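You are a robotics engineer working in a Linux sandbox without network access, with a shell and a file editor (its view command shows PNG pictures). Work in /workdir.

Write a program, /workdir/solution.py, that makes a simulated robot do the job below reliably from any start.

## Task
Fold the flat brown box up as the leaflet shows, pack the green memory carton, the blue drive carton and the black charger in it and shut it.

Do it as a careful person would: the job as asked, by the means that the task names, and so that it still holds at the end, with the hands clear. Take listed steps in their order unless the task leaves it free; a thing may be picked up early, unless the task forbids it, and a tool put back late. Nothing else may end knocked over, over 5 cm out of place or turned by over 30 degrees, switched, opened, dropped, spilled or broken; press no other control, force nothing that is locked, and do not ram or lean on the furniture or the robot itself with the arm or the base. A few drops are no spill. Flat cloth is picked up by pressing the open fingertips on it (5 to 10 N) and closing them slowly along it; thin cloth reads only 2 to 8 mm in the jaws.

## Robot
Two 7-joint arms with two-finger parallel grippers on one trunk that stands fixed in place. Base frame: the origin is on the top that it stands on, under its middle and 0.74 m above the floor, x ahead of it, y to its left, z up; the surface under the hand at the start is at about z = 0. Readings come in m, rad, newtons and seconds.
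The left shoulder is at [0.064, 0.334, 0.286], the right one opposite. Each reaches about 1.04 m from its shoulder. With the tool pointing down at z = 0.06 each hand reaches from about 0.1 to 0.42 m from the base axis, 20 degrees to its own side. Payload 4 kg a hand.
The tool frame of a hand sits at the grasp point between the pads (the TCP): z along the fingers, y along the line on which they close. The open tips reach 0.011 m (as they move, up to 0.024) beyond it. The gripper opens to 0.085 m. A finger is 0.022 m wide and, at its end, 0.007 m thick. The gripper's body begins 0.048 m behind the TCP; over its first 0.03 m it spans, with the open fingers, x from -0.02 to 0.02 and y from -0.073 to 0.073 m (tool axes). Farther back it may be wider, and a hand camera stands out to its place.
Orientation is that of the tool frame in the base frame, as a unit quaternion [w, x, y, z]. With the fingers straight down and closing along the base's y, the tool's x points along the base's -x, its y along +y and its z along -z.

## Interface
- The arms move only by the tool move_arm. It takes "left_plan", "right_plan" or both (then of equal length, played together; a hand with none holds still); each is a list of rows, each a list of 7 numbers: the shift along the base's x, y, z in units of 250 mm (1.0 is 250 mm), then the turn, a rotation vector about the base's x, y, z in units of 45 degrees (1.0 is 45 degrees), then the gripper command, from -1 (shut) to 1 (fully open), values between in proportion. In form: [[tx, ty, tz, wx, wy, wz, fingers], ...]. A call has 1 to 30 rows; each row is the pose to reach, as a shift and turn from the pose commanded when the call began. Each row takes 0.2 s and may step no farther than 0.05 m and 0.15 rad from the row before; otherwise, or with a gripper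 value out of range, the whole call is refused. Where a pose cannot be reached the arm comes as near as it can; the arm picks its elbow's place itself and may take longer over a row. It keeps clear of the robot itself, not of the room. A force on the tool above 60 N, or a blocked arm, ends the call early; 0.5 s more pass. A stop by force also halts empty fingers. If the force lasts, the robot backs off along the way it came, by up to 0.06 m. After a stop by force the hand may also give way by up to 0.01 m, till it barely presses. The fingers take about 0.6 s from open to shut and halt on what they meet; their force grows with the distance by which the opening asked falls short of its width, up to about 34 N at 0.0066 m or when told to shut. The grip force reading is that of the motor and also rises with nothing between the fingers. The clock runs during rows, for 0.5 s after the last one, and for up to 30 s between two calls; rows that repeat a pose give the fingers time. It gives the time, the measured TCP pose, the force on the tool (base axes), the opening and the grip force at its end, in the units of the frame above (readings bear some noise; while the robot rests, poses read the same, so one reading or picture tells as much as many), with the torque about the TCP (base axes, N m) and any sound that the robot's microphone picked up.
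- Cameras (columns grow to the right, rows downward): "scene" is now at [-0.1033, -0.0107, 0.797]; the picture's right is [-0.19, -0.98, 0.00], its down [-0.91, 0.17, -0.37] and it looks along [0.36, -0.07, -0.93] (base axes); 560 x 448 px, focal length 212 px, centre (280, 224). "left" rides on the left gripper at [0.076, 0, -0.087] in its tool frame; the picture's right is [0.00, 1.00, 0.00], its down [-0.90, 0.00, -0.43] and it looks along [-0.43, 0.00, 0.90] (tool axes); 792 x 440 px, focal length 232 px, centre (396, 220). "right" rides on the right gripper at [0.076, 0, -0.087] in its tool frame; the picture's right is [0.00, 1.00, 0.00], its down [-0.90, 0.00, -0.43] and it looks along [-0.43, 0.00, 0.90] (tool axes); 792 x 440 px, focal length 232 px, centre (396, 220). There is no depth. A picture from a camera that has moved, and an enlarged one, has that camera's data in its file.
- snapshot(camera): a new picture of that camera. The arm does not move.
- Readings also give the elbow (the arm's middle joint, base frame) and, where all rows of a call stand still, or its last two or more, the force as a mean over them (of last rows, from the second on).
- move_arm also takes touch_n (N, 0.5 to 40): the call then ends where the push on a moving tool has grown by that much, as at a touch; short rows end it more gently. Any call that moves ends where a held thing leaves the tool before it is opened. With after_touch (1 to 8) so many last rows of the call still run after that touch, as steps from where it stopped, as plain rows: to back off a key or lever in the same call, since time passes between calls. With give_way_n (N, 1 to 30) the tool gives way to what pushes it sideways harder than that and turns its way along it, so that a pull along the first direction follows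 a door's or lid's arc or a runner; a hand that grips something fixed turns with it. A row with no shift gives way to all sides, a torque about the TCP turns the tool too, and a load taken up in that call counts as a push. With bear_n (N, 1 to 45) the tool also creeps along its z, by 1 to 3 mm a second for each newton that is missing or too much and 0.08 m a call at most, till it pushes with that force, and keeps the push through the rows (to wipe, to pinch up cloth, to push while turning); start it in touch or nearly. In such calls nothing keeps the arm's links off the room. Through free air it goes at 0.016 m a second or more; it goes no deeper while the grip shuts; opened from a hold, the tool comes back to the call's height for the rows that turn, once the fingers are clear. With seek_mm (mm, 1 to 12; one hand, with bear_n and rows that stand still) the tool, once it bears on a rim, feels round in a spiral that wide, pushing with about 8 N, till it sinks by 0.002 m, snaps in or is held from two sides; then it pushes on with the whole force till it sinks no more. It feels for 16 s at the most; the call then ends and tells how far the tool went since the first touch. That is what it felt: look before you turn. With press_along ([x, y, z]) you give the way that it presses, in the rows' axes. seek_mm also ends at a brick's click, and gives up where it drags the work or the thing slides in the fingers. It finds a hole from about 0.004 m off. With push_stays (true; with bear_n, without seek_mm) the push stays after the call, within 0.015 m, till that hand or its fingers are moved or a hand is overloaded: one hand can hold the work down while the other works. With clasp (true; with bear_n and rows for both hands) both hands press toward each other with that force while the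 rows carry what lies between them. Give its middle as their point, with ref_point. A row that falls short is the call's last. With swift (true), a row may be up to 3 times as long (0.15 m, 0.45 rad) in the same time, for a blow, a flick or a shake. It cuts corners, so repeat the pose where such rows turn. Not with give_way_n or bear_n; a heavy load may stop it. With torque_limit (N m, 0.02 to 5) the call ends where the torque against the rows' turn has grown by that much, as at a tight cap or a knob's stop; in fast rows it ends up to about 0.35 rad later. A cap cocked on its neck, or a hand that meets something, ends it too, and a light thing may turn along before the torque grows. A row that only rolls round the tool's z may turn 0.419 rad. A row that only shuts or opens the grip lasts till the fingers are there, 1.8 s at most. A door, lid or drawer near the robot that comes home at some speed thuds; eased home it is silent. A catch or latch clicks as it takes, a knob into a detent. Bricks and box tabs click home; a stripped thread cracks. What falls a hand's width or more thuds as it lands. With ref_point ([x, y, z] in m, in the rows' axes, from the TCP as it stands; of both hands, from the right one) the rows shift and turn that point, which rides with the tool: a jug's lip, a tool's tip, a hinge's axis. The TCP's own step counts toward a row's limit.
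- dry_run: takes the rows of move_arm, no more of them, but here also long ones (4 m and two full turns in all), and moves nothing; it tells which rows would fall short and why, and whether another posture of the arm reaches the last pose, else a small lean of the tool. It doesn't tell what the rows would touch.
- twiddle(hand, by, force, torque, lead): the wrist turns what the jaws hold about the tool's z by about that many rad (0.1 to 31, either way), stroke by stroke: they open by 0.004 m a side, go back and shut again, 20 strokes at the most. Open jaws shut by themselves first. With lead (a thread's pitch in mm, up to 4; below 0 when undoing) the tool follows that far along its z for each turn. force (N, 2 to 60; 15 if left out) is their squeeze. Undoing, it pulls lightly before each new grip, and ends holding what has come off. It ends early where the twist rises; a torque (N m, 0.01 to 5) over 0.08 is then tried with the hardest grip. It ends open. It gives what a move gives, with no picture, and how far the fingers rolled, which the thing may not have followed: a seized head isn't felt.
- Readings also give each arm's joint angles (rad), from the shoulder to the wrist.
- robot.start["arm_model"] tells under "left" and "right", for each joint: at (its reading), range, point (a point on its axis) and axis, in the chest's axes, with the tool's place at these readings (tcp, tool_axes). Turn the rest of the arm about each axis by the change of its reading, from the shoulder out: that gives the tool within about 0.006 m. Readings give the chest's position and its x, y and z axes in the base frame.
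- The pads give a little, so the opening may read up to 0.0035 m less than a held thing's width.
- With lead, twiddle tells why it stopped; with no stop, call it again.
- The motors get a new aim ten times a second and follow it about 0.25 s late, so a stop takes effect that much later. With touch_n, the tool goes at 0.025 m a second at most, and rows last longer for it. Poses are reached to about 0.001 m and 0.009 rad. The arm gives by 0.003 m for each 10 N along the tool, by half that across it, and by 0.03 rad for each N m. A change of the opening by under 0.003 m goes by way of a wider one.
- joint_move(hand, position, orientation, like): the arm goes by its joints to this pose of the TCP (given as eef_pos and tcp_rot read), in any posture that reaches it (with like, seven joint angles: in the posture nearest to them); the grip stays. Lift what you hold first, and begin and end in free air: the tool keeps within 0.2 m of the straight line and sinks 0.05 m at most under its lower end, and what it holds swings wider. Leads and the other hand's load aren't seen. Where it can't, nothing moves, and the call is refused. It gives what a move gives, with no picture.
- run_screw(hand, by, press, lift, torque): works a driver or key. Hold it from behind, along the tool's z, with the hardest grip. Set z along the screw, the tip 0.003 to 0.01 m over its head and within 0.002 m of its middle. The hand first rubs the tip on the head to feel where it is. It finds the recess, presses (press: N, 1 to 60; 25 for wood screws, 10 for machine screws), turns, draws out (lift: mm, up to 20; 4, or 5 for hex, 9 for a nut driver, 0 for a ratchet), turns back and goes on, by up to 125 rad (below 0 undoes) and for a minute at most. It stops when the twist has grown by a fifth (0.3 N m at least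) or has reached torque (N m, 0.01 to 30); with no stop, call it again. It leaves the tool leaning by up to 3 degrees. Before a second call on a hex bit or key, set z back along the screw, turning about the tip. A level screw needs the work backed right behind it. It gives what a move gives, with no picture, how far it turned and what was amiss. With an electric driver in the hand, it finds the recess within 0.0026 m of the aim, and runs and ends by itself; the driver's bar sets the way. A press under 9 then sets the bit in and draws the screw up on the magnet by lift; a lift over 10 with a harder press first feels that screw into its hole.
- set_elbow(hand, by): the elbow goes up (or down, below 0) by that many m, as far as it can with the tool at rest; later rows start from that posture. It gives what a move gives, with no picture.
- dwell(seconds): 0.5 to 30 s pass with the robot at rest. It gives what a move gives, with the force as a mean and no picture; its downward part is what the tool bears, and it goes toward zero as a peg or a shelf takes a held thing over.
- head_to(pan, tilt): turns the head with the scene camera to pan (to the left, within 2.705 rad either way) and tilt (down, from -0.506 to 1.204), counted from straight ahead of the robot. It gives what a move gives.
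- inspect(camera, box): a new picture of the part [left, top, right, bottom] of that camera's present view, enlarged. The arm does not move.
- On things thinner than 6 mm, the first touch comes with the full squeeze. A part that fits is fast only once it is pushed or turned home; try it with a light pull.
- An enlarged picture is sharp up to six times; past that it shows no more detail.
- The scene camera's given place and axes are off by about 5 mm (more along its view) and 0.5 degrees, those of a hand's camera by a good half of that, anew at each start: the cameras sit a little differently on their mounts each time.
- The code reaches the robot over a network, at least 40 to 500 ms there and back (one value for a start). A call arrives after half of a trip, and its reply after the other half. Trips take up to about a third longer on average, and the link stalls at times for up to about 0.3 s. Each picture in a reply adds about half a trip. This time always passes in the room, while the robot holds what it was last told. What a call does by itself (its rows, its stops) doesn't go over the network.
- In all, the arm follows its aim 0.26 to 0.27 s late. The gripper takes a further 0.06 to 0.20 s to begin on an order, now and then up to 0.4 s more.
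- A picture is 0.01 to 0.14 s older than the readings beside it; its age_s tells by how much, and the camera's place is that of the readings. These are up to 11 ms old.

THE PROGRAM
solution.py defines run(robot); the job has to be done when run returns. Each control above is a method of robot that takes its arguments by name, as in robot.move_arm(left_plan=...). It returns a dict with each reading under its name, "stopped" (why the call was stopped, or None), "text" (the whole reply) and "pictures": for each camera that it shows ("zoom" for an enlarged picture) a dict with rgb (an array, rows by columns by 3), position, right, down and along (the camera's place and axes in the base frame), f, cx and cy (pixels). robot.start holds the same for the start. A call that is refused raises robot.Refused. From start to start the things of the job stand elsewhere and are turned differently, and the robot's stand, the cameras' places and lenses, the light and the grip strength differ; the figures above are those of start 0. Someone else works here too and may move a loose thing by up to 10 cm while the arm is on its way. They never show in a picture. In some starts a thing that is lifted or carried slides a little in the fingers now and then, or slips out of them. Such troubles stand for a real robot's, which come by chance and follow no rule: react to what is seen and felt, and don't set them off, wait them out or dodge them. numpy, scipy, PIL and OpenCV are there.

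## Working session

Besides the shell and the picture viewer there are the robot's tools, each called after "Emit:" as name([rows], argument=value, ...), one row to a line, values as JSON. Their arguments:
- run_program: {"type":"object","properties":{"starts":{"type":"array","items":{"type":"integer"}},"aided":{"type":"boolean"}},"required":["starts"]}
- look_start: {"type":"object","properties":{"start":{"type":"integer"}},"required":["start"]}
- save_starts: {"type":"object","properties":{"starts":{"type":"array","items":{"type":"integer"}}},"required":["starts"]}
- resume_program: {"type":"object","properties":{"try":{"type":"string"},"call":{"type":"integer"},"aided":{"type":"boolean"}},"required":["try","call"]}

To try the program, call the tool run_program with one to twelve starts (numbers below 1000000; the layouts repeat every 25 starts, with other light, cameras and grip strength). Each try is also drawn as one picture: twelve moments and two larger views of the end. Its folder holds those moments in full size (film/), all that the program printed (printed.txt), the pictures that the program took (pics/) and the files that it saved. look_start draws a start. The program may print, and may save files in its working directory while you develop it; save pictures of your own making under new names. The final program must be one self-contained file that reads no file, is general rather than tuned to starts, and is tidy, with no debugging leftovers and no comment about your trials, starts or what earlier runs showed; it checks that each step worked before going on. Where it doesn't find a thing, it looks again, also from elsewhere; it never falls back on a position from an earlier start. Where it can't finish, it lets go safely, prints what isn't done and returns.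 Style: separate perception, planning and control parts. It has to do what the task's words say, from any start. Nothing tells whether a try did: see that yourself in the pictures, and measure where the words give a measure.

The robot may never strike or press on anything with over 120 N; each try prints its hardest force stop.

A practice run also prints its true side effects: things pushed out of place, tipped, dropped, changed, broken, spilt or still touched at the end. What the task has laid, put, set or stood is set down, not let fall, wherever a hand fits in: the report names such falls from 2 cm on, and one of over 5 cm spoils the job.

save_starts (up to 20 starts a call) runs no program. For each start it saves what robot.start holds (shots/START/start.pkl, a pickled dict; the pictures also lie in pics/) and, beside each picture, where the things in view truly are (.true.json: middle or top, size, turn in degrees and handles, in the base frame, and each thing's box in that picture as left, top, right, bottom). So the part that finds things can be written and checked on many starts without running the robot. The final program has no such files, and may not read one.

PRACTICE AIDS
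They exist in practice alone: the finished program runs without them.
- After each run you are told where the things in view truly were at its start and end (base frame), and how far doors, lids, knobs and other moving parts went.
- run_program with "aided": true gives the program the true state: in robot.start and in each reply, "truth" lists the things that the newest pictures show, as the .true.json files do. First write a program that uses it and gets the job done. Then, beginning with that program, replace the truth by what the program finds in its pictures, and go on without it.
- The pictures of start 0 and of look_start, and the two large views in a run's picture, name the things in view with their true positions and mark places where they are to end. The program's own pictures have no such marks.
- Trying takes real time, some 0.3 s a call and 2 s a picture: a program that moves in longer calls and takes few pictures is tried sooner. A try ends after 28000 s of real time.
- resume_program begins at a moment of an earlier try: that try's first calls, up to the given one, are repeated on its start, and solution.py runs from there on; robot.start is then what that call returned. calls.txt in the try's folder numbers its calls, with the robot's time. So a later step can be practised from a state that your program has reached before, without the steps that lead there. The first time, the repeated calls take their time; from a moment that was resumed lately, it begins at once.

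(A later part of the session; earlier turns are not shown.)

```bash
cd /workdir; sed -n 88,162p src/3_planning.py; cat src/4_control.py
```

```text
def split_attitude(rot):
    """The camera's azimuth and the lean (a rotation vector) that make up a tool orientation."""
    along = rot.apply(UP)
    axis = np.cross(along, UP)
    size = np.linalg.norm(axis)
    lean = axis / size * np.arctan2(size, -along[2]) if size > 1e-9 else np.zeros(3)
    return azimuth((Rotation.from_rotvec(-lean) * rot).apply(AHEAD)), lean


def outward(hand, pose):
    """The camera's azimuth at which the last joint is in the middle of its range."""
    return azimuth(pose.wrist - SHOULDERS[hand])


def leeway(hand, poses, obstacles=()):
    """The least room, in metres, that the arm has to its limits, the robot and the obstacles at these poses."""
    reach = min(np.linalg.norm(pose.wrist - SHOULDERS[hand]) for pose in poses) - LEAST_WRIST_DISTANCE
    rolls = [wrap(split_attitude(pose.rot)[0] - outward(hand, pose)) for pose in poses]
    roll = (MOST_ROLL - np.abs(np.degrees(np.unwrap(np.radians(rolls)))).max()) / 1000
    balls = hand_balls(poses)
    body = balls.reshape(len(poses), -1, 4)[:, FINGER_BALLS:]
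    return min(reach, roll, (body[..., 2] - body[..., 3]).min(), clearance(balls, ROBOT_BALLS),
               clearance(balls, obstacles))


def best_choice(options, what, enough=0.022):
    """Of (leeway, cost, choice) options, the cheapest choice that has enough room, or else the roomiest."""
    room, _, choice = max(options, key=lambda option: min(option[0], enough) - option[1])
    if room < -0.004:
        raise Trouble(f'no way to reach {what}')
    return choice


def within_bounds(poses):
    """The poses, provided that they all lie over the bench."""
    if not all(np.all(np.abs(pose.pos - BOUNDS_MIDDLE) < BOUNDS_HALF_SIZE) for pose in poses):
        raise Trouble('a move would leave the work space')
    return poses


def straight_path(start, targets, step, swing):
    """Poses along straight lines through the targets, at most a step and a swing apart."""
    path = []
    for target in within_bounds(targets):
        change = (target.rot * start.rot.inv()).as_rotvec()
        shift = target.pos - start.pos
        count = int(max(np.linalg.norm(shift) / step, np.degrees(np.linalg.norm(change)) / swing)) + 1
        path += [Pose(start.pos + shift * share, Rotation.from_rotvec(change * share) * start.rot, target.gap)
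                 for share in np.linspace(0, 1, count + 1)[1:]]
        start = target
    return path


def travel_path(hand, start, last_joint, targets):
    """Like straight_path, but the tool rolls the way round that keeps the last joint within its range,
    and each leg bows out as far as it must to stay clear of the shoulder and the trunk."""
    camera, lean = split_attitude(start.rot)
    near = outward(hand, start) - SIDE[hand] * np.degrees(last_joint)
    camera = near + wrap(camera - near)
    path = []
    for target in within_bounds(targets):
        next_camera, next_lean = split_attitude(target.rot)
        next_camera = outward(hand, target) + wrap(next_camera - outward(hand, target))
        shift, roll, tilt = target.pos - start.pos, next_camera - camera, next_lean - lean
        turning = np.hypot(roll, np.degrees(np.linalg.norm(tilt)))
        needed, legs = min(leeway(hand, [start]), leeway(hand, [target]), 0.012) - 0.003, []
        for bow, way in [(0.0, AHEAD), *itertools.product((0.03, 0.06, 0.09, 0.12, 0.16), (AHEAD, LEFTWARD, -LEFTWARD))]:
            count = int(max(np.linalg.norm(np.abs(shift) + np.pi * bow * np.abs(way)) / 0.045, turning / 7)) + 1
            leg = [Pose(start.pos + shift * share + bow * np.sin(np.pi * share) * way,
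                        Rotation.from_rotvec(lean + tilt * share) * attitude(heading(camera + roll * share)), target.gap)
                   for share in np.linspace(0, 1, count + 1)[1:]]
            legs.append((min(leeway(hand, leg), needed) - 0.02 * bow, leg))
            if legs[-1][0] >= needed - 0.02 * bow:
                break


# ======================================================================================================
# Control: moving the arms and taking pictures
# ======================================================================================================

MOST_CALLS_A_MOVE = 16
ARM_STIFFNESS = 2.5  # newtons for each millimetre that a push is aimed beyond the card


class Mirror:
    """The robot as seen in a mirror, left for right, so that one plan serves rooms that lie either way."""
    FLIP = np.array([1, -1, 1])

    def __init__(self, robot, reading):
        self.robot, self.Refused = robot, robot.Refused
        self.start = self.reflect(reading)

    def reflect(self, reply):
        image = dict(reply)
        for hand, other in OTHER.items():
            if f'{other}_eef_pos' in reply:
                image.update({f'{hand}_{key}': reply[f'{other}_{key}'] for key in ('finger_gap', 'joint angles')})
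                image.update({f'{hand}_{key}': self.FLIP * reply[f'{other}_{key}']
                              for key in ('eef_pos', 'ft_force', 'elbow')})
                image[f'{hand}_tcp_rot'] = np.array([1, -1, 1, -1]) * reply[f'{other}_tcp_rot']
        image['pictures'] = {OTHER.get(camera, camera): self.reflect_picture(picture)
                             for camera, picture in reply.get('pictures', {}).items()}
        return image

    def reflect_picture(self, picture):
        rgb = np.ascontiguousarray(picture['rgb'][:, ::-1])
        return {**picture, 'rgb': rgb, 'cx': rgb.shape[1] - picture['cx'], 'right': -self.FLIP * picture['right'],
                **{key: self.FLIP * picture[key] for key in ('position', 'down', 'along')}}

    def move_arm(self, **arguments):
        plans = {f'{OTHER[hand]}_plan': (np.array(arguments.pop(f'{hand}_plan')) * (1, -1, 1, -1, 1, -1, 1)).tolist()
                 for hand in HANDS if f'{hand}_plan' in arguments}
        return self.reflect(self.robot.move_arm(**plans, **arguments))

    def joint_move(self, hand, position, orientation, like):
        return self.reflect(self.robot.joint_move(hand=OTHER[hand], position=(self.FLIP * position).tolist(),
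                                                  orientation=(np.array([1, -1, 1, -1]) * orientation).tolist(), like=like))

    def dwell(self, seconds):
        return self.reflect(self.robot.dwell(seconds=seconds))

    def snapshot(self, camera):
        return self.reflect(self.robot.snapshot(camera=OTHER.get(camera, camera)))

    def inspect(self, camera, box):
        """The box is in the pixels of the real picture."""
        return self.reflect(self.robot.inspect(camera=OTHER.get(camera, camera), box=box))


class Arms:
    """Runs paths of poses on the robot and keeps track of the pose that each hand was last told."""

    def __init__(self, robot):
        self.robot = robot
        self.reading = robot.start
        self.sounds = []
        self.moves = 0
        self.aim = {hand: self.measured(hand) for hand in HANDS}

    def call(self, control, **arguments):
        try:
            reply = getattr(self.robot, control)(**arguments)
        except self.robot.Refused as refusal:
            raise Trouble(f'{control} was refused: {refusal}') from refusal
        self.reading = {**self.reading, **reply}
        self.sounds += re.findall(r'\w+', str(reply.get('heard') or ''))
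        return reply

    def measured(self, hand):
        w, x, y, z = self.reading[f'{hand}_tcp_rot']
        return Pose(np.array(self.reading[f'{hand}_eef_pos']), Rotation.from_quat([x, y, z, w]), self.gap(hand))

    def gap(self, hand):
        return self.reading[f'{hand}_finger_gap']

    def force(self, hand):
        return np.array(self.reading[f'{hand}_ft_force'])

    def wait(self, seconds):
        self.call('dwell', seconds=seconds)

    def steady_force(self, hand):
        self.wait(0.6)
        return self.force(hand)

    def take_bearings(self, hand):
        """Count further moves from where the hand really is."""
        self.aim[hand] = self.measured(hand).opened(self.aim[hand].gap)

    def rows(self, hand, path):
        start = self.aim[hand]
        return [[*map(float, (pose.pos - start.pos) / 0.25),
                 *map(float, (pose.rot * start.rot.inv()).as_rotvec() / (np.pi / 4)),
                 float(np.clip(2 * pose.gap / FULL_GAP - 1, -1, 1))] for pose in path]

    def fell_short(self, hand):
        """Whether the hand is farther from its aim than the load on it explains."""
        distance, turned = self.measured(hand).apart(self.aim[hand])
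        load = np.linalg.norm(self.force(hand))
        return distance > 0.007 + 0.001 * load or turned > 3 + 0.4 * load

    def is_carrying(self, hand):
        return self.aim[hand].gap == 0 and self.gap(hand) > 0.016

    def play(self, paths, **options):
        """Run one path a hand, together. Returns whether a touch, if one was asked for, ended them early.

        Card that slides off the fingers also stops the robot; the paths then go on from where it stands.
        """
        restarts = 0 if any(map(self.is_carrying, paths)) else 8
        for _ in range(MOST_CALLS_A_MOVE):
            if not any(paths.values()):
                return False
            length = min(max(map(len, paths.values())), 30)
            part = {hand: (path + (path[-1:] or [self.aim[hand]]) * length)[:length] for hand, path in paths.items()}
            plans = {f'{hand}_plan': self.rows(hand, path) for hand, path in part.items()}
            stopped = self.call('move_arm', **plans, **options)['stopped']
            self.moves += 1
            for hand, path in part.items():
                self.aim[hand] = path[-1]
                if stopped or 'bear_n' in options or self.fell_short(hand):
                    self.take_bearings(hand)
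            if not stopped:
                paths = {hand: path[length:] and straight_path(self.aim[hand], path[length:length + 1], 0.049, 8.5)
                         + path[length + 1:] for hand, path in paths.items()}
            elif 'left the tool' in stopped and restarts:
                row = re.search(r'row (\d+)', stopped)
                row = min(max(int(row.group(1)), 1), length) if row else 1
                paths = {hand: straight_path(self.aim[hand], [part[hand][row - 1]], 0.045, 8) + path[row:]
                         for hand, path in paths.items()}
                restarts -= 1
            elif 'touch_n' in options and 'left the tool' not in stopped:
                return True
            else:
                raise Trouble(f'a move was stopped: {stopped}')
        raise Trouble('a move did not come to its end')

    def move(self, hand, *targets, step=0.045, swing=8, **options):
        """Go through the targets along straight lines."""
        return self.play({hand: straight_path(self.aim[hand], targets, step, swing)}, **options)

    def travel(self, **targets):
        """Take each named hand through its list of targets in free air, and check that it got there."""
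        for _ in range(2):
            self.play({hand: travel_path(hand, self.aim[hand], self.reading[f'{hand}_joint angles'][6], poses)
                       for hand, poses in targets.items()})
            for hand in targets:
                self.take_bearings(hand)
            misses = {hand: self.aim[hand].apart(poses[-1]) for hand, poses in targets.items()}
            targets = {hand: [targets[hand][-1].at_least(self.aim[hand].pos[2]), targets[hand][-1]]
                       for hand, (distance, turned) in misses.items() if distance > 0.012 or turned > 4}
            if not targets:
                return
        raise Trouble('a hand did not get to its place')

    def come_over(self, hand, pose, height):
        """Cross to the pose at a safe height and come down to it."""
        self.travel(**{hand: [self.aim[hand].at_least(height), pose.at_least(height), pose]})

    def grip(self, hand, gap):
        self.move(hand, self.aim[hand].opened(gap))

    def lift(self, hand, by):
        self.move(hand, self.aim[hand].raised(by))
        self.take_bearings(hand)

    def go_to_rest(self, height):
        """Take the hands up to the height, then to their rest poses."""
        away = [hand for hand in HANDS if self.aim[hand].apart(rest_pose(hand))[0] > 0.012]
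        if away:
            self.travel(**{hand: [self.aim[hand].at_least(height), rest_pose(hand)] for hand in away})
        for hand in away:
            pose = self.aim[hand]
            if elbow_swing(hand, pose, np.array(self.reading[f'{hand}_elbow'])) > 0.06:
                x, y, z, w = pose.rot.as_quat().tolist()
                self.call('joint_move', hand=hand, position=pose.pos.tolist(), orientation=[w, x, y, z], like=REST_JOINTS)
                self.take_bearings(hand)

    def press(self, hand, pose, force, height):
        """Press the shut fingers down at the pose and keep the push while the other hand works."""
        self.come_over(hand, pose.raised(0.012), height)
        touched = self.move(hand, pose.raised(-0.01), step=0.003, touch_n=4)
        if not touched or self.aim[hand].pos[2] > pose.pos[2] + 0.007:
            raise Trouble(f'the {hand} hand did not find the card where it meant to hold it')
        self.move(hand, self.aim[hand], bear_n=force, push_stays=True, press_along=[0, 0, -1])

    def picture(self, camera, window=None):
        if window is None:
            return self.call('snapshot', camera=camera)['pictures'][camera]
        return self.call('inspect', camera=camera, box=window)['pictures']['zoom']
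```

```bash
cd /workdir; sed -n 1,330p src/5_job.py
```

```text
# ======================================================================================================
# The job
# ======================================================================================================

SIDES = [side_name(side, 'side') for side in (-1, 1)]
WINGS = [side_name(side, 'lid wing') for side in (-1, 1)]
FRONT = ['front wall', 'wall top', 'inner wall']
MOST_SECONDS = 2400


class Job:
    """The steps of the leaflet, each with its check. A step that fails is tried again from a fresh look."""

    def __init__(self, robot):
        self.arms = Arms(robot)
        self.cameras = self.window = self.walls = self.box = None
        self.views, self.looked_after = [], None
        self.lies, self.packed, self.fallen = {}, set(), {}
        self.failed_grasps = []
        self.latched = False

    def steps(self):
        steps = [('look round', self.face_the_room, ()),
                 ('find the flat box', self.survey, ()),
                 ('clear the bench', self.clear_the_way, ())]
        steps += [(f'fold up the {side_name(side, "side")}', self.fold_side, (side,)) for side in (1, -1)]
        steps += [(f'fold in the {ear_name(side, end)}', self.fold_ear, (side, end))
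                  for side in (1, -1) for end in (-1, 1)]
        steps += [('raise the front wall', self.raise_front, ()),
                  ('roll the inner wall over and latch it', self.latch_front, ()),
                  ('fold up the back wall', self.fold_back_wall, ())]
        steps += [(f'fold the {name}', self.fold_lid_part, (name,)) for name in (*WINGS[::-1], 'lid flap')]
        steps += [('stand the box on its base', self.stand_tray, ())]
        steps += [(f'pack the {item.name}', self.pack, (item,)) for item in ITEMS]
        return steps + [('shut the lid', self.shut_lid, ())]

    def attempt(self, title, step, arguments, tries=6):
        """Returns whether the step got done."""
        for _ in range(tries):
            try:
                step(*arguments)
                return True
            except (Trouble, ValueError, ArithmeticError, cv2.error) as trouble:
                print(f'{title}: {trouble}')
                self.let_go()
            if self.arms.reading['time_s'] > MOST_SECONDS:
                break
        return False

    def run(self):
        steps = self.steps()
        while steps and self.attempt(*steps[0]):
            steps.pop(0)
        if steps:
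            print('Not done: ' + '; '.join(title for title, _, _ in steps) + '.')
        else:
            print('The box is folded, packed and shut.')

    # ---- looking

    def safe_height(self):
        top = self.box.outline_points()[:, 2].max() if self.box else 0.15
        return max(top + 0.05, 0.10)

    def view(self, camera):
        return self.cameras.view(camera, self.arms.picture(camera))

    def overview(self):
        return self.cameras.view('scene', self.arms.picture('scene', self.window))

    def look(self, *free):
        """From the rest poses, find the box's place and the named angles anew."""
        self.arms.go_to_rest(self.safe_height())
        self.views = [self.overview()] + [self.view(hand) for hand in HANDS]
        self.box = track_box(self.views, self.box, free)
        self.looked_after = self.arms.moves

    def fresh_look(self, *free):
        """Look, unless nothing has been moved since the last look."""
        if self.looked_after != self.arms.moves:
            self.look(*free)

    def confirm_box(self, *hands, slack=5):
        """Check that the box still lies where the plan has it."""
        seen = next(box_guesses([self.overview()] + [self.view(hand) for hand in hands], self.box, ()))
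        distance, turned = seen.place.strays(self.box.place)
        if distance > slack or turned > slack / 2:
            raise Trouble('the box has moved')

    def require(self, name, least, most=120):
        if not least <= self.box.angle(name) <= most:
            raise Trouble(f'the {name} stands at {self.box.angle(name):.0f} degrees')

    def face_the_room(self):
        """Aim the head at the work. The front of the box needs room on the right: if that is scarce, mirror all."""
        self.arms.go_to_rest(0.0)
        self.arms.call('head_to', pan=0.0, tilt=1.15)
        picture = self.arms.picture('scene')
        view = plain_view('scene', picture, bench_colour([picture]))
        right_end, left_end, far_end = bench_ends(view)
        if left_end + right_end > 0.02:
            self.arms = Arms(Mirror(self.arms.robot, self.arms.reading))
            right_end, left_end = -left_end, -right_end
        self.window, self.walls = work_window(view), wall_balls(right_end, left_end, far_end)

    def survey(self):
        """Find the blank, and calibrate the cameras on it from several sides."""
        arms = self.arms
        arms.go_to_rest(0.0)
        pictures = [('scene', arms.picture('scene', self.window))] + [(hand, arms.picture(hand)) for hand in HANDS]
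        for hand in HANDS:
            arms.travel(**{hand: viewpoints(hand)[:1]})
            pictures.append((hand, arms.picture(hand)))
            arms.go_to_rest(0.0)
        self.cameras = Cameras(pictures)
        self.box = self.cameras.blank
        self.views, self.looked_after = [self.cameras.view(*pair) for pair in pictures], arms.moves

    def locate(self, item):
        """Find the item in the last views, or else from other viewpoints."""
        lie = find_item(self.views[:1], item, CARD)
        if not lie or not lies_in_tray(lie, self.box.place):
            lie = find_item(self.views, item)
        if self.fallen.get(item):
            lie = find_fallen_item(self.fallen[item], item, self.views) or lie
        elif item in self.fallen and not lie:
            lie = find_fallen_item(self.views, item)
        for index, hand in itertools.product((2, 1, 0), HANDS):
            if not lie:
                self.arms.travel(**{hand: [viewpoints(hand)[index].at_least(self.safe_height())]})
                self.views.append(self.view(hand))
                self.arms.go_to_rest(self.safe_height())
                lie = find_item(self.views[-1:], item)
                if not lie and item in self.fallen:
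                    lie = find_fallen_item(self.views[-1:], item, self.views[:-1])
        if not lie:
            raise Trouble(f'the {item.name} is nowhere to be seen')
        self.lies[item] = lie
        return lie

    def look_closely(self, hand, item):
        """The item's lie by the hand's camera, which is over it. A view that shows it elsewhere is kept."""
        lie, view = self.lies[item], self.view(hand)
        seen = find_item([view], item, min(lie.floor, CARD))
        if not seen or not seen.named_like(lie).agrees_with(lie):
            seen = find_fallen_item([view], item, self.views)
        if not seen or not seen.named_like(lie).agrees_with(lie):
            self.fallen[item] = [view] if seen else []
            raise Trouble(f'the {item.name} does not lie as it did')
        return seen.named_like(lie)

    # ---- letting go

    def let_go(self):
        """Open what is gripped, back off along the fingers and go to rest."""
        arms, self.looked_after = self.arms, None
        for hand in HANDS:
            try:
                arms.take_bearings(hand)
                if arms.aim[hand].pos[2] < 0.2 and arms.gap(hand) > 0.001:
                    arms.grip(hand, arms.gap(hand) + 0.016)
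                    arms.move(hand, arms.aim[hand].backed(0.05), step=0.02)
                    arms.take_bearings(hand)
            except Trouble as trouble:
                print(f'letting go: {trouble}')
        try:
            arms.go_to_rest(self.safe_height())
        except Trouble as trouble:
            print(f'letting go: {trouble}')

    # ---- moving the items

    def plan_move(self, item, goals, depth):
        """The grasp and goal with which to take the item from where it was seen to one of the goals."""
        def fixed(in_tray):
            return np.concatenate([self.walls, card_balls(self.box, in_tray)])

        lie = self.lies[item]
        in_tray = lies_in_tray(lie, self.box.place)
        others = [item_balls(other, at) for other, at in self.lies.items() if other is not item and not in_tray]
        return plan_transfer(item, lie, np.concatenate([fixed(in_tray), *others]), goals, fixed(True), depth,
                             self.failed_grasps)

    def transfer(self, grasp, goal):
        """Pick an item up and set it down at the goal; if that fails, put it back."""
        arms, hand, item = self.arms, grasp.hand, grasp.item
        height = carry_height(self.box, self.lies[item], goal)
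        self.take(grasp)
        self.fallen[item] = []
        origin = arms.aim[hand]
        try:
            self.set_down(hand, grasp.setting_down(goal, 0), height)
        except Trouble:
            if arms.is_carrying(hand):
                self.set_down(hand, origin.opened(item.width / 1000), height)
            raise
        del self.fallen[item]
        self.lies[item] = goal

    def take(self, grasp):
        """Look at the item from close by, and grip it. The grasp counts as failed until the item is held."""
        arms, hand, item = self.arms, grasp.hand, grasp.item
        planned = grasp.pose(self.lies[item], 36)
        self.failed_grasps.append(planned)
        arms.come_over(hand, planned.raised(0.06), self.safe_height())
        lie = self.look_closely(hand, item)
        in_tray = lies_in_tray(lie, self.box.place)
        around = grasp.pose(lie, TRAY_PLAY if in_tray and lie.is_flat else BENCH_PLAY)
        arms.move(hand, around.shifted(lie.tipping.apply(UP) * (0.045 if in_tray else grasp.depth / 1000 + 0.012)))
        if arms.move(hand, around, step=0.005, touch_n=5):
            raise Trouble(f'the fingers came down on something by the {item.name}')
        arms.grip(hand, 0.0)
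        if abs(1000 * arms.gap(hand) - item.width + 1.5) > 4:
            raise Trouble(f'the {item.name} is not square in the fingers')
        self.failed_grasps.clear()

    def set_down(self, hand, pose, height):
        """Carry the held item over the pose, lower it till it touches, and let it go."""
        arms, holding = self.arms, pose.opened(0.0)
        arms.travel(**{hand: [arms.aim[hand].at_least(pose.pos[2] + height), holding.raised(height),
                              holding.raised(min(height, 0.058))]})
        if not arms.is_carrying(hand):
            raise Trouble('the item has slipped out of the fingers')
        arms.move(hand, holding.raised(-0.008), step=0.005, touch_n=3)
        if arms.aim[hand].pos[2] > pose.pos[2] + 0.016:
            raise Trouble('the item came down on something')
        arms.grip(hand, pose.gap + RELEASE_PLAY / 1000)
        arms.lift(hand, 0.06)

    def park(self, item):
        bench = BenchMap(self.views, self.box, self.lies, item)
        goals = {hand: parking_places(bench, item, self.lies[item], hand) for hand in HANDS}
        self.transfer(*self.plan_move(item, goals, depth=item.height - 4))

    def clear_the_way(self):
        """Park every item that lies where the box or the hands will need room."""
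        for _ in range(2 * len(ITEMS)):
            self.fresh_look()
            blocking = [item for item in ITEMS
                        if item not in self.packed and is_in_the_way(item, self.locate(item), self.box)]
            if not blocking:
                return
            self.park(max(blocking, key=lambda item: self.lies[item].x + 0.5 * abs(self.lies[item].y)))
        raise Trouble('items still lie in the way')

    def is_in_slot(self, item):
        """Goes by the view from above where it can: from the sides, the walls hide a part of the item."""
        seen = (find_item(self.views[:1], item, CARD) or find_item(self.views[1:], item, CARD)
                or find_fallen_item(self.views, item))
        return bool(seen) and lies_in_slot(item, seen, self.box.place)

    def put_in_slot(self, item):
        self.bring_box(LID_STATION, slack=40)
        self.locate(item)
        x, y, _ = self.box.place.point(item.slot, SLOT_Y)
        goals = dict.fromkeys(HANDS, [(0.0, Lie(x, y, self.box.place.yaw, CARD))])
        try:
            plan = self.plan_move(item, goals, PACKING_DEPTH)
        except Trouble:
            self.park(item)
            raise
        self.transfer(*plan)
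        self.look('back wall', 'lid')
        if not self.is_in_slot(item):
            self.fallen[item] = []
            raise Trouble(f'the {item.name} does not lie in its place')

    def pack(self, item):
        """Set the item down in its slot, and again any earlier one that has left its own.

        An item that has fallen is taken up and set down properly, by way of the bench if it lies on the box.
        """
        self.fresh_look('back wall', 'lid')
        for other in list(self.fallen):
            if not lies_free(self.locate(other), self.box):
                self.park(other)
                self.look('back wall', 'lid')
        for other in ITEMS[:ITEMS.index(item) + 1]:
            if other in self.fallen or not self.is_in_slot(other):
                self.put_in_slot(other)
            self.packed.add(other)

    # ---- moving the box

    def slide_blank(self, goal):
        """Take the flat blank between the two hands, by its edges, and slide it to the goal."""
        arms, places = self.arms, places_between(self.box.place, goal, pitch=3)
        edges = plan_clasp(places)
        arms.travel(**{hand: [edges[hand](places[0], 10).raised(0.08)] for hand in HANDS})
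        self.confirm_box(*HANDS)
        for place, off, up, step in ((places[0], 10, 0.01, 0.045), (places[0], 10, 0, 0.004), (places[0], -2.5, 0, 0.004)):
            arms.play({hand: straight_path(arms.aim[hand], [edges[hand](place, off).raised(up)], step, 8) for hand in HANDS})
        arms.play({hand: [edges[hand](place, -2.5) for place in places] for hand in HANDS})
        arms.play({hand: [edges[hand](goal, off) for off in (1, 5, 9)] for hand in HANDS})
        self.box = replace(self.box, place=goal)

    def slide_by_pinch(self, hand, path, goal):
        """Pinch a standing wall at the first pose of the path and slide the box along it."""
        arms, jaws = self.arms, path[0].opened(0.04)
        arms.come_over(hand, jaws.raised(0.06), self.safe_height())
        self.confirm_box(OTHER[hand])
        if arms.move(hand, jaws, step=0.005, touch_n=6):
            raise Trouble('the fingers came down on the wall')
        arms.grip(hand, 0.0)
        arms.move(hand, *path[1:])
        arms.grip(hand, 0.04)
        arms.lift(hand, 0.06)
        self.box = replace(self.box, place=goal)

    def is_at(self, station, slack=12):
        distance, turned = self.box.place.strays(station)
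        return distance < slack and turned < slack / 2

    def bring_box(self, station, slack=12):
        """Bring the part-folded box to the station, by a wall that already stands."""
        for _ in range(3):
            if self.is_at(station, slack):
                return
            self.clear_the_way()
            start = self.box.place
            swing = wrap(station.yaw - start.yaw)
            places = places_between(start, station, swing % 360 if swing < -120 else swing)
            if self.latched and abs(swing) < 30:
                hand, path = 'right', [front_jaws(place, RIM_MIDDLE, 22, 0, 0.0) for place in places]
            else:
                hand, path = plan_carry(self.box, 1, places)
            self.slide_by_pinch(hand, path, station)
            self.look(*[name for name in SIDES if self.box.angle(name) > 45 and not self.latched])
```

```bash
cd /workdir; sed -n 330,640p src/5_job.py
```

```text
            self.look(*[name for name in SIDES if self.box.angle(name) > 45 and not self.latched])
        raise Trouble('the box did not follow the hand')

    def bring_blank(self):
        for _ in range(4):
            self.clear_the_way()
            station = SIDES_STATION if sin(self.box.place.yaw) > 0 else TURNING_STATION
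            if self.is_at(station):
                return
            self.slide_blank(station)
        raise Trouble('the blank did not follow the hands')

    # ---- folding

    def hold(self, hand, pose, force, slack=5):
        self.arms.press(hand, pose, force, self.safe_height())
        self.confirm_box(OTHER[hand], slack=slack)

    def wedge(self, hand, pusher, length, force, angle=0.0):
        """Push the fingers against the free edge of a panel; returns the radius at which they push with the force."""
        arms, low = self.arms, max((length - 10) * sin(angle) - 4, -2.2)
        arms.come_over(hand, pusher.at(length + 8, low + 7), self.safe_height())
        arms.move(hand, pusher.at(length + 8, low), step=0.003)
        radius = length - 5.5
        while radius > length - 17:
            arms.move(hand, pusher.at(radius * cos(angle), low), step=0.003)
            load = arms.steady_force(hand)
            push = load @ pusher.out - 0.25 * max(load[2], 0)
            radius -= min(4, (force - push) / ARM_STIFFNESS)
            if push > 0.7 * force:
                return radius
        if angle < 5:
            raise Trouble('the fingers did not meet the edge of the card')
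        return length - 10

    def fold_panel(self, hand, pusher, name, length, force, top, seconds):
        """Swing a panel that lies on the bench up and past upright, and hold it there so that the crease sets."""
        arms, start = self.arms, max(self.box.angle(name), 0.0)
        radius = self.wedge(hand, pusher, length, force, start)
        near = min(radius, length - 8)

        def arc(angle):
            return pusher.behind(angle, np.interp(angle, (55, 90), (radius, near)))

        rising = [pusher.wedging(angle, radius) for angle in (2, 4, 7, 10, 14, 18, 22, 26, 30, 35, 40, 45, 50, 55)
                  if angle > start]
        arms.move(hand, *rising, *map(arc, np.linspace(max(start, 60), top, 16)))
        arms.wait(seconds)
        arms.move(hand, *map(arc, np.linspace(top, 50, 9)))
        arms.lift(hand, 0.06)
        arms.lift(OTHER[hand], 0.06)
        self.box = self.box.folded({name: top - 60})
        self.look(name)

    def fold_side(self, side):
        name = side_name(side, 'side')
        self.fresh_look(name)
        if side < 0:
            self.bring_box(SIDES_STATION)
        else:
            self.bring_blank()
        if self.box.angle(name) < 74:
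            hand, pusher, hold = plan_side_fold(self.box.place, side)
            self.hold(OTHER[hand], hold, 35)
            self.fold_panel(hand, pusher, name, SIDE_LENGTH, force=15, top=140, seconds=10)
        self.require(name, 70)

    def fold_ear(self, side, end):
        arms, name, top = self.arms, ear_name(side, end), 150
        self.fresh_look(name)
        self.require(side_name(side, 'side'), 55)
        self.bring_box(SIDES_STATION, slack=20)
        hand, at, hold = plan_ear_fold(self.box, side, end, top)
        self.hold(OTHER[hand], hold, 20)
        arms.come_over(hand, at(-35), self.safe_height())
        arms.move(hand, *map(at, np.linspace(-28, top, 20)))
        arms.wait(5)
        arms.move(hand, *map(at, np.linspace(top, 55, 10)))
        arms.lift(hand, 0.07)
        arms.lift(OTHER[hand], 0.07)
        self.box = self.box.folded({name: 85})
        self.look(name, side_name(side, 'side'))
        self.require(name, 45)

    def hold_base(self):
        place = self.box.place
        rot = attitude(place.axis(0, 1), (place.axis(1, 0), 8), (place.axis(0, 1), 28))
        self.hold('left', tips_on(place.point(5, 28, CARD), rot), 35)

    def raise_front(self):
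        """Curl the tip of the front up, scoop it into the jaws and lift it about the front crease."""
        arms = self.arms
        self.fresh_look(*FRONT)
        self.bring_box(FRONT_STATION)
        if self.box.angle('front wall') > 35:
            return
        place = self.box.place
        self.hold_base()
        pusher = Pusher(place.point(0, -115.3), place.axis(0, -1), FRONT_LEAN)
        radius = self.wedge('right', pusher, 46.2, 9.5, min(sum(map(self.box.angle, FRONT)), 20))
        arms.move('right', *(pusher.wedging(angle, radius + angle / 22) for angle in np.linspace(3, 60, 20)))
        arms.wait(2)
        arms.move('right', pusher.at(58, 38), pusher.at(58, 70), step=0.01)

        def jaws(wall, tilt, gap, back=0.0):
            y, z = -WALL_CREASE - 48.8 * cos(wall), CARD / 2 + 48.8 * sin(wall)
            return front_jaws(place, y - 24.5 * sin(tilt) - back, z + 24.5 * cos(tilt), tilt, gap)

        arms.travel(right=[jaws(0, 38, 0.044, back=42).raised(0.06)])
        arms.move('right', jaws(0, 38, 0.044, back=42), step=0.015)
        if arms.move('right', jaws(0, 38, 0.044), step=0.005, touch_n=8):
            raise Trouble('the edge of the card did not go into the jaws')
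        arms.grip('right', 0.0)
        arms.move('right', *(jaws(wall, 38 * (1 - wall / 85), 0.0) for wall in np.linspace(0, 97, 22)))
        arms.wait(6)
        arms.move('right', *(jaws(wall, min(90 - wall, 25), 0.0) for wall in np.linspace(95, 55, 8)))
        arms.grip('right', 0.03)
        arms.move('right', arms.aim['right'].backed(0.05))
        arms.lift('left', 0.06)
        self.box = self.box.folded({'front wall': 52, 'wall top': 10, 'inner wall': 10})
        self.look(*FRONT)
        self.require('front wall', 35)

    def bend_inner_wall(self):
        """Push the top of the raised front inward and down over the ears."""
        arms, place = self.arms, self.box.place

        def finger(y, z):
            return front_jaws(place, y - 6.5 * cos(22), z - 6.5 * sin(22), 22, 0.0)

        arms.come_over('right', finger(-145, 66), self.safe_height())
        arms.move('right', finger(-90, 72), step=0.01)
        bend = ((-60, 76), (-45, 73), (-40, 66), (-42, 58), (-44, 52), (-45, 46))
        arms.move('right', *(finger(y, z) for y, z in bend), step=0.004)
        arms.wait(4)
        arms.move('right', *(finger(y, z) for y, z in ((-52, 62), (-75, 85), (-110, 100), (-140, 100))), step=0.012)

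    def roll_inner_wall(self):
        """One pad stands the front wall up while the other rolls the inner wall down."""
        arms, place, gap = self.arms, self.box.place, 0.04
        arms.come_over('right', outer_pad(place, -140, 29, 48, gap), self.safe_height())
        walls = [(-WALL_CREASE - 36 * cos(wall) - 1.5 * sin(wall), 1.5 + 36 * sin(wall) - 1.5 * cos(wall), 48)
                 for wall in (55, 75, 91)]
        roll = [(-110, 29, 48), *walls] + [(-67, z, tilt) for z, tilt in
                                           ((36, 30), (36, 15), (36, 5), (27, 5), (20, 3), (14, 0), (8, 0))]
        arms.move('right', *(outer_pad(place, *way, gap) for way in roll), step=0.005, swing=4)
        self.box = self.box.folded(dict.fromkeys(FRONT + SIDES + [ear_name(side, -1) for side in (-1, 1)], 90))

    def squeeze_front(self):
        """Squeeze the two walls together. Pulling up and rocking lets the tabs slide over the base to their slots;
        pushing down then dips them in, so that they stay when the fingers open."""
        arms, place = self.arms, self.box.place

        def squeezing(z, gap, tilt=0):
            return outer_pad(place, -67, z, tilt, gap).opened(0.0)

        for z, gap in ((8, 0.03), (13, 0.03), (13, 0.022), (16, 0.022)):
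            arms.move('right', outer_pad(place, -67, z, 0, gap), step=0.006)
        if arms.gap('right') > 0.04:
            raise Trouble('the inner wall has slipped up between the fingers')
        arms.move('right', outer_pad(place, -67, 16, 0, 0.014), step=0.006)
        for z, gap in ((18, 0.014), (20, 0.01), (22, 0.01)):
            arms.move('right', squeezing(z, gap), step=0.006)
        for _ in range(5):
            if arms.gap('right') > 0.0099:
                arms.move('right', *(squeezing(22, 0.01, tilt) for tilt in (-7, 5, 0)), swing=3)
        if arms.gap('right') > 0.012:
            raise Trouble('the inner wall did not come up against the front wall')
        for z in range(16, 0, -2):
            if arms.force('right')[2] < 16:
                arms.move('right', squeezing(z, 0.01), step=0.003)
        arms.wait(2)
        arms.grip('right', 0.03)
        arms.lift('right', 0.06)

    def press_wall_top(self):
        arms, place = self.arms, self.box.place
        arms.come_over('right', front_jaws(place, RIM_MIDDLE, 66, 0, 0.0), 0.08)
        for z in np.arange(50, 31, -2):
            if arms.force('right')[2] < 31:
                arms.move('right', front_jaws(place, RIM_MIDDLE, z, 0, 0.0), step=0.003)
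        arms.lift('right', 0.04)

    def latch_front(self):
        self.raise_front()
        self.hold_base()
        if self.box.angle('front wall') < 82:
            self.bend_inner_wall()
            self.roll_inner_wall()
        else:
            self.arms.come_over('right', outer_pad(self.box.place, -75, 12, 0, 0.036), self.safe_height())
        self.squeeze_front()
        self.press_wall_top()
        self.arms.lift('left', 0.06)
        self.look('front wall')
        if self.arms.sounds.count('click') < 2:
            raise Trouble('the tabs did not click home')
        self.require('front wall', 84)
        self.latched = True

    def hold_lid(self, hand, spot, rot, force):
        """Press the lid to the bench; once the back wall is creased, that tips the tray up."""
        self.box = replace(self.box, tipped=True)
        self.hold(hand, tips_on(self.box.place.point(*spot, CARD), rot), force, slack=14)

    def pinch_tray(self, tipped_by):
        arms, jaws = self.arms, tray_pinch(self.box.place, tipped_by, 0.04)
        arms.come_over('right', jaws.backed(0.06), self.safe_height())
        arms.move('right', jaws, step=0.015)
        arms.grip('right', 0.0)

    def release_tray(self):
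        self.arms.grip('right', 0.04)
        self.arms.move('right', self.arms.aim['right'].backed(0.055))

    def fold_back_wall(self):
        """With the lid held down, roll the tray up about the back crease. It stays tipped, the lid on the bench."""
        arms = self.arms
        self.fresh_look('back wall')
        if self.box.tipped and self.box.angle('back wall') > 30:
            return
        if self.box.angle('back wall') < 10:
            self.bring_box(LID_STATION)
        place, tipped_by = self.box.place, self.box.angle('back wall')
        self.hold_lid('left', (-75, 212), attitude(place.axis(0, 1)), 25)
        self.pinch_tray(tipped_by)
        arms.move('right', *(tray_pinch(place, angle, 0.0) for angle in np.linspace(tipped_by, 96, 15)))
        arms.wait(8)
        arms.move('right', *(tray_pinch(place, angle, 0.0) for angle in np.linspace(90, 50, 7)))
        self.release_tray()
        arms.lift('left', 0.06)
        self.box = self.box.folded({'back wall': 43})
        self.look('back wall')
        if not self.box.tipped:
            raise Trouble('the tray has fallen back')
        self.require('back wall', 28)

    def fold_lid_part(self, name):
        self.fresh_look(name)
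        place = self.box.place
        right, back = place.axis(1, 0), place.axis(0, 1)
        hand, pusher, spot, rot = {
            WINGS[1]: ('right', Pusher(place.point(WING_CREASE, 186), right), (-40, 200), attitude(-back, (back, 10))),
            WINGS[0]: ('left', Pusher(place.point(-WING_CREASE, 195), -right, camera=-1), (50, 185),
                       attitude(right, (right, 20), (back, -12))),
            'lid flap': ('left', Pusher(place.point(0, FLAP_CREASE), back, -12), (20, 150),
                         attitude(right, (right, 12), (back, -10)))}[name]
        length, force, top, least, most = ((FLAP_LENGTH, 15, 117, 45, 80) if name == 'lid flap'
                                           else (WING_LENGTH, 13, 158, 82, 110))
        if self.box.angle(name) < least:
            self.hold_lid(OTHER[hand], spot, rot, 35)
            self.fold_panel(hand, pusher, name, length, force, top, seconds=6)
        self.require(name, least, most)

    def stand_tray(self):
        self.fresh_look('back wall')
        if self.box.tipped:
            tipped_by = self.box.angle('back wall')
            self.pinch_tray(tipped_by)
            self.arms.move('right', *(tray_pinch(self.box.place, angle, 0.0) for angle in np.linspace(tipped_by, 0, 9)))
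            self.release_tray()
            self.box = replace(self.box, tipped=False)
            self.look('back wall', 'lid')
        if self.box.tipped:
            raise Trouble('the tray has tipped up again')

    def shut_lid(self):
        """The left hand swings the lid over; the right holds the rim, then steers the flap in behind it."""
        arms = self.arms
        self.fresh_look('back wall', 'lid')
        self.bring_box(LID_STATION, slack=30)
        place, wall, lid = self.box.place, self.box.angle('back wall'), self.box.angle('lid')
        right, back = place.axis(1, 0), place.axis(0, 1)
        guide, upright = Pusher(place.point(5, 0), -back, 12), max(lid, 33)
        if lid < 25:
            self.hold('right', tips_on(place.point(10, -68, RIM_HEIGHT), attitude(right, (right, 17), (back, -25))), 15)
        arms.come_over('left', behind_lid(place, wall, lid).shifted(0.025 * back), self.safe_height())
        arms.move('left', behind_lid(place, wall, lid), step=0.008)
        arms.move('left', *(behind_lid(place, angle, lid) for angle in np.linspace(wall, 90, 14)),
                  *(behind_lid(place, 90, angle) for angle in np.linspace(lid, upright, 8)))
        if lid < 25:
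            arms.move('right', arms.aim['right'].raised(0.02), arms.aim['right'].raised(0.02).shifted(-0.06 * back))
            arms.take_bearings('right')
        arms.travel(right=[guide.at(125, 90, 12), guide.at(105, 54, 12)])
        arms.move('left', *(behind_lid(place, 90, angle) for angle in np.linspace(upright, max(upright, 50), 4)))
        arms.move('left', *(behind_lid(place, 90, angle, 62) for angle in np.linspace(max(upright, 50), 75, 11)), step=0.005)
        for out, angle in ((80, 75), (74, 75), (68, 74), (62, 73), (57, 73), (53, 73), (53, 76), (53, 80), (53, 84)):
            arms.play({'right': straight_path(arms.aim['right'], [guide.at(out, 54, 12)], 0.003, 8),
                       'left': [behind_lid(place, 90, angle, 62)]})
        arms.move('right', guide.at(80, 58, 12), guide.at(120, 100, 12), step=0.01)
        arms.move('left', *(behind_lid(place, 90, angle, 62) for angle in (88, 92, 96)), step=0.002)
        arms.wait(8)
        arms.move('left', arms.aim['left'].raised(0.02), step=0.004)
        self.box = self.box.folded({'back wall': 90, 'lid': 90, 'lid flap': 87})
        self.look('back wall', 'lid')
        self.require('back wall', 84)
        self.require('lid', 84)


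def run(robot):
    Job(robot).run()
```

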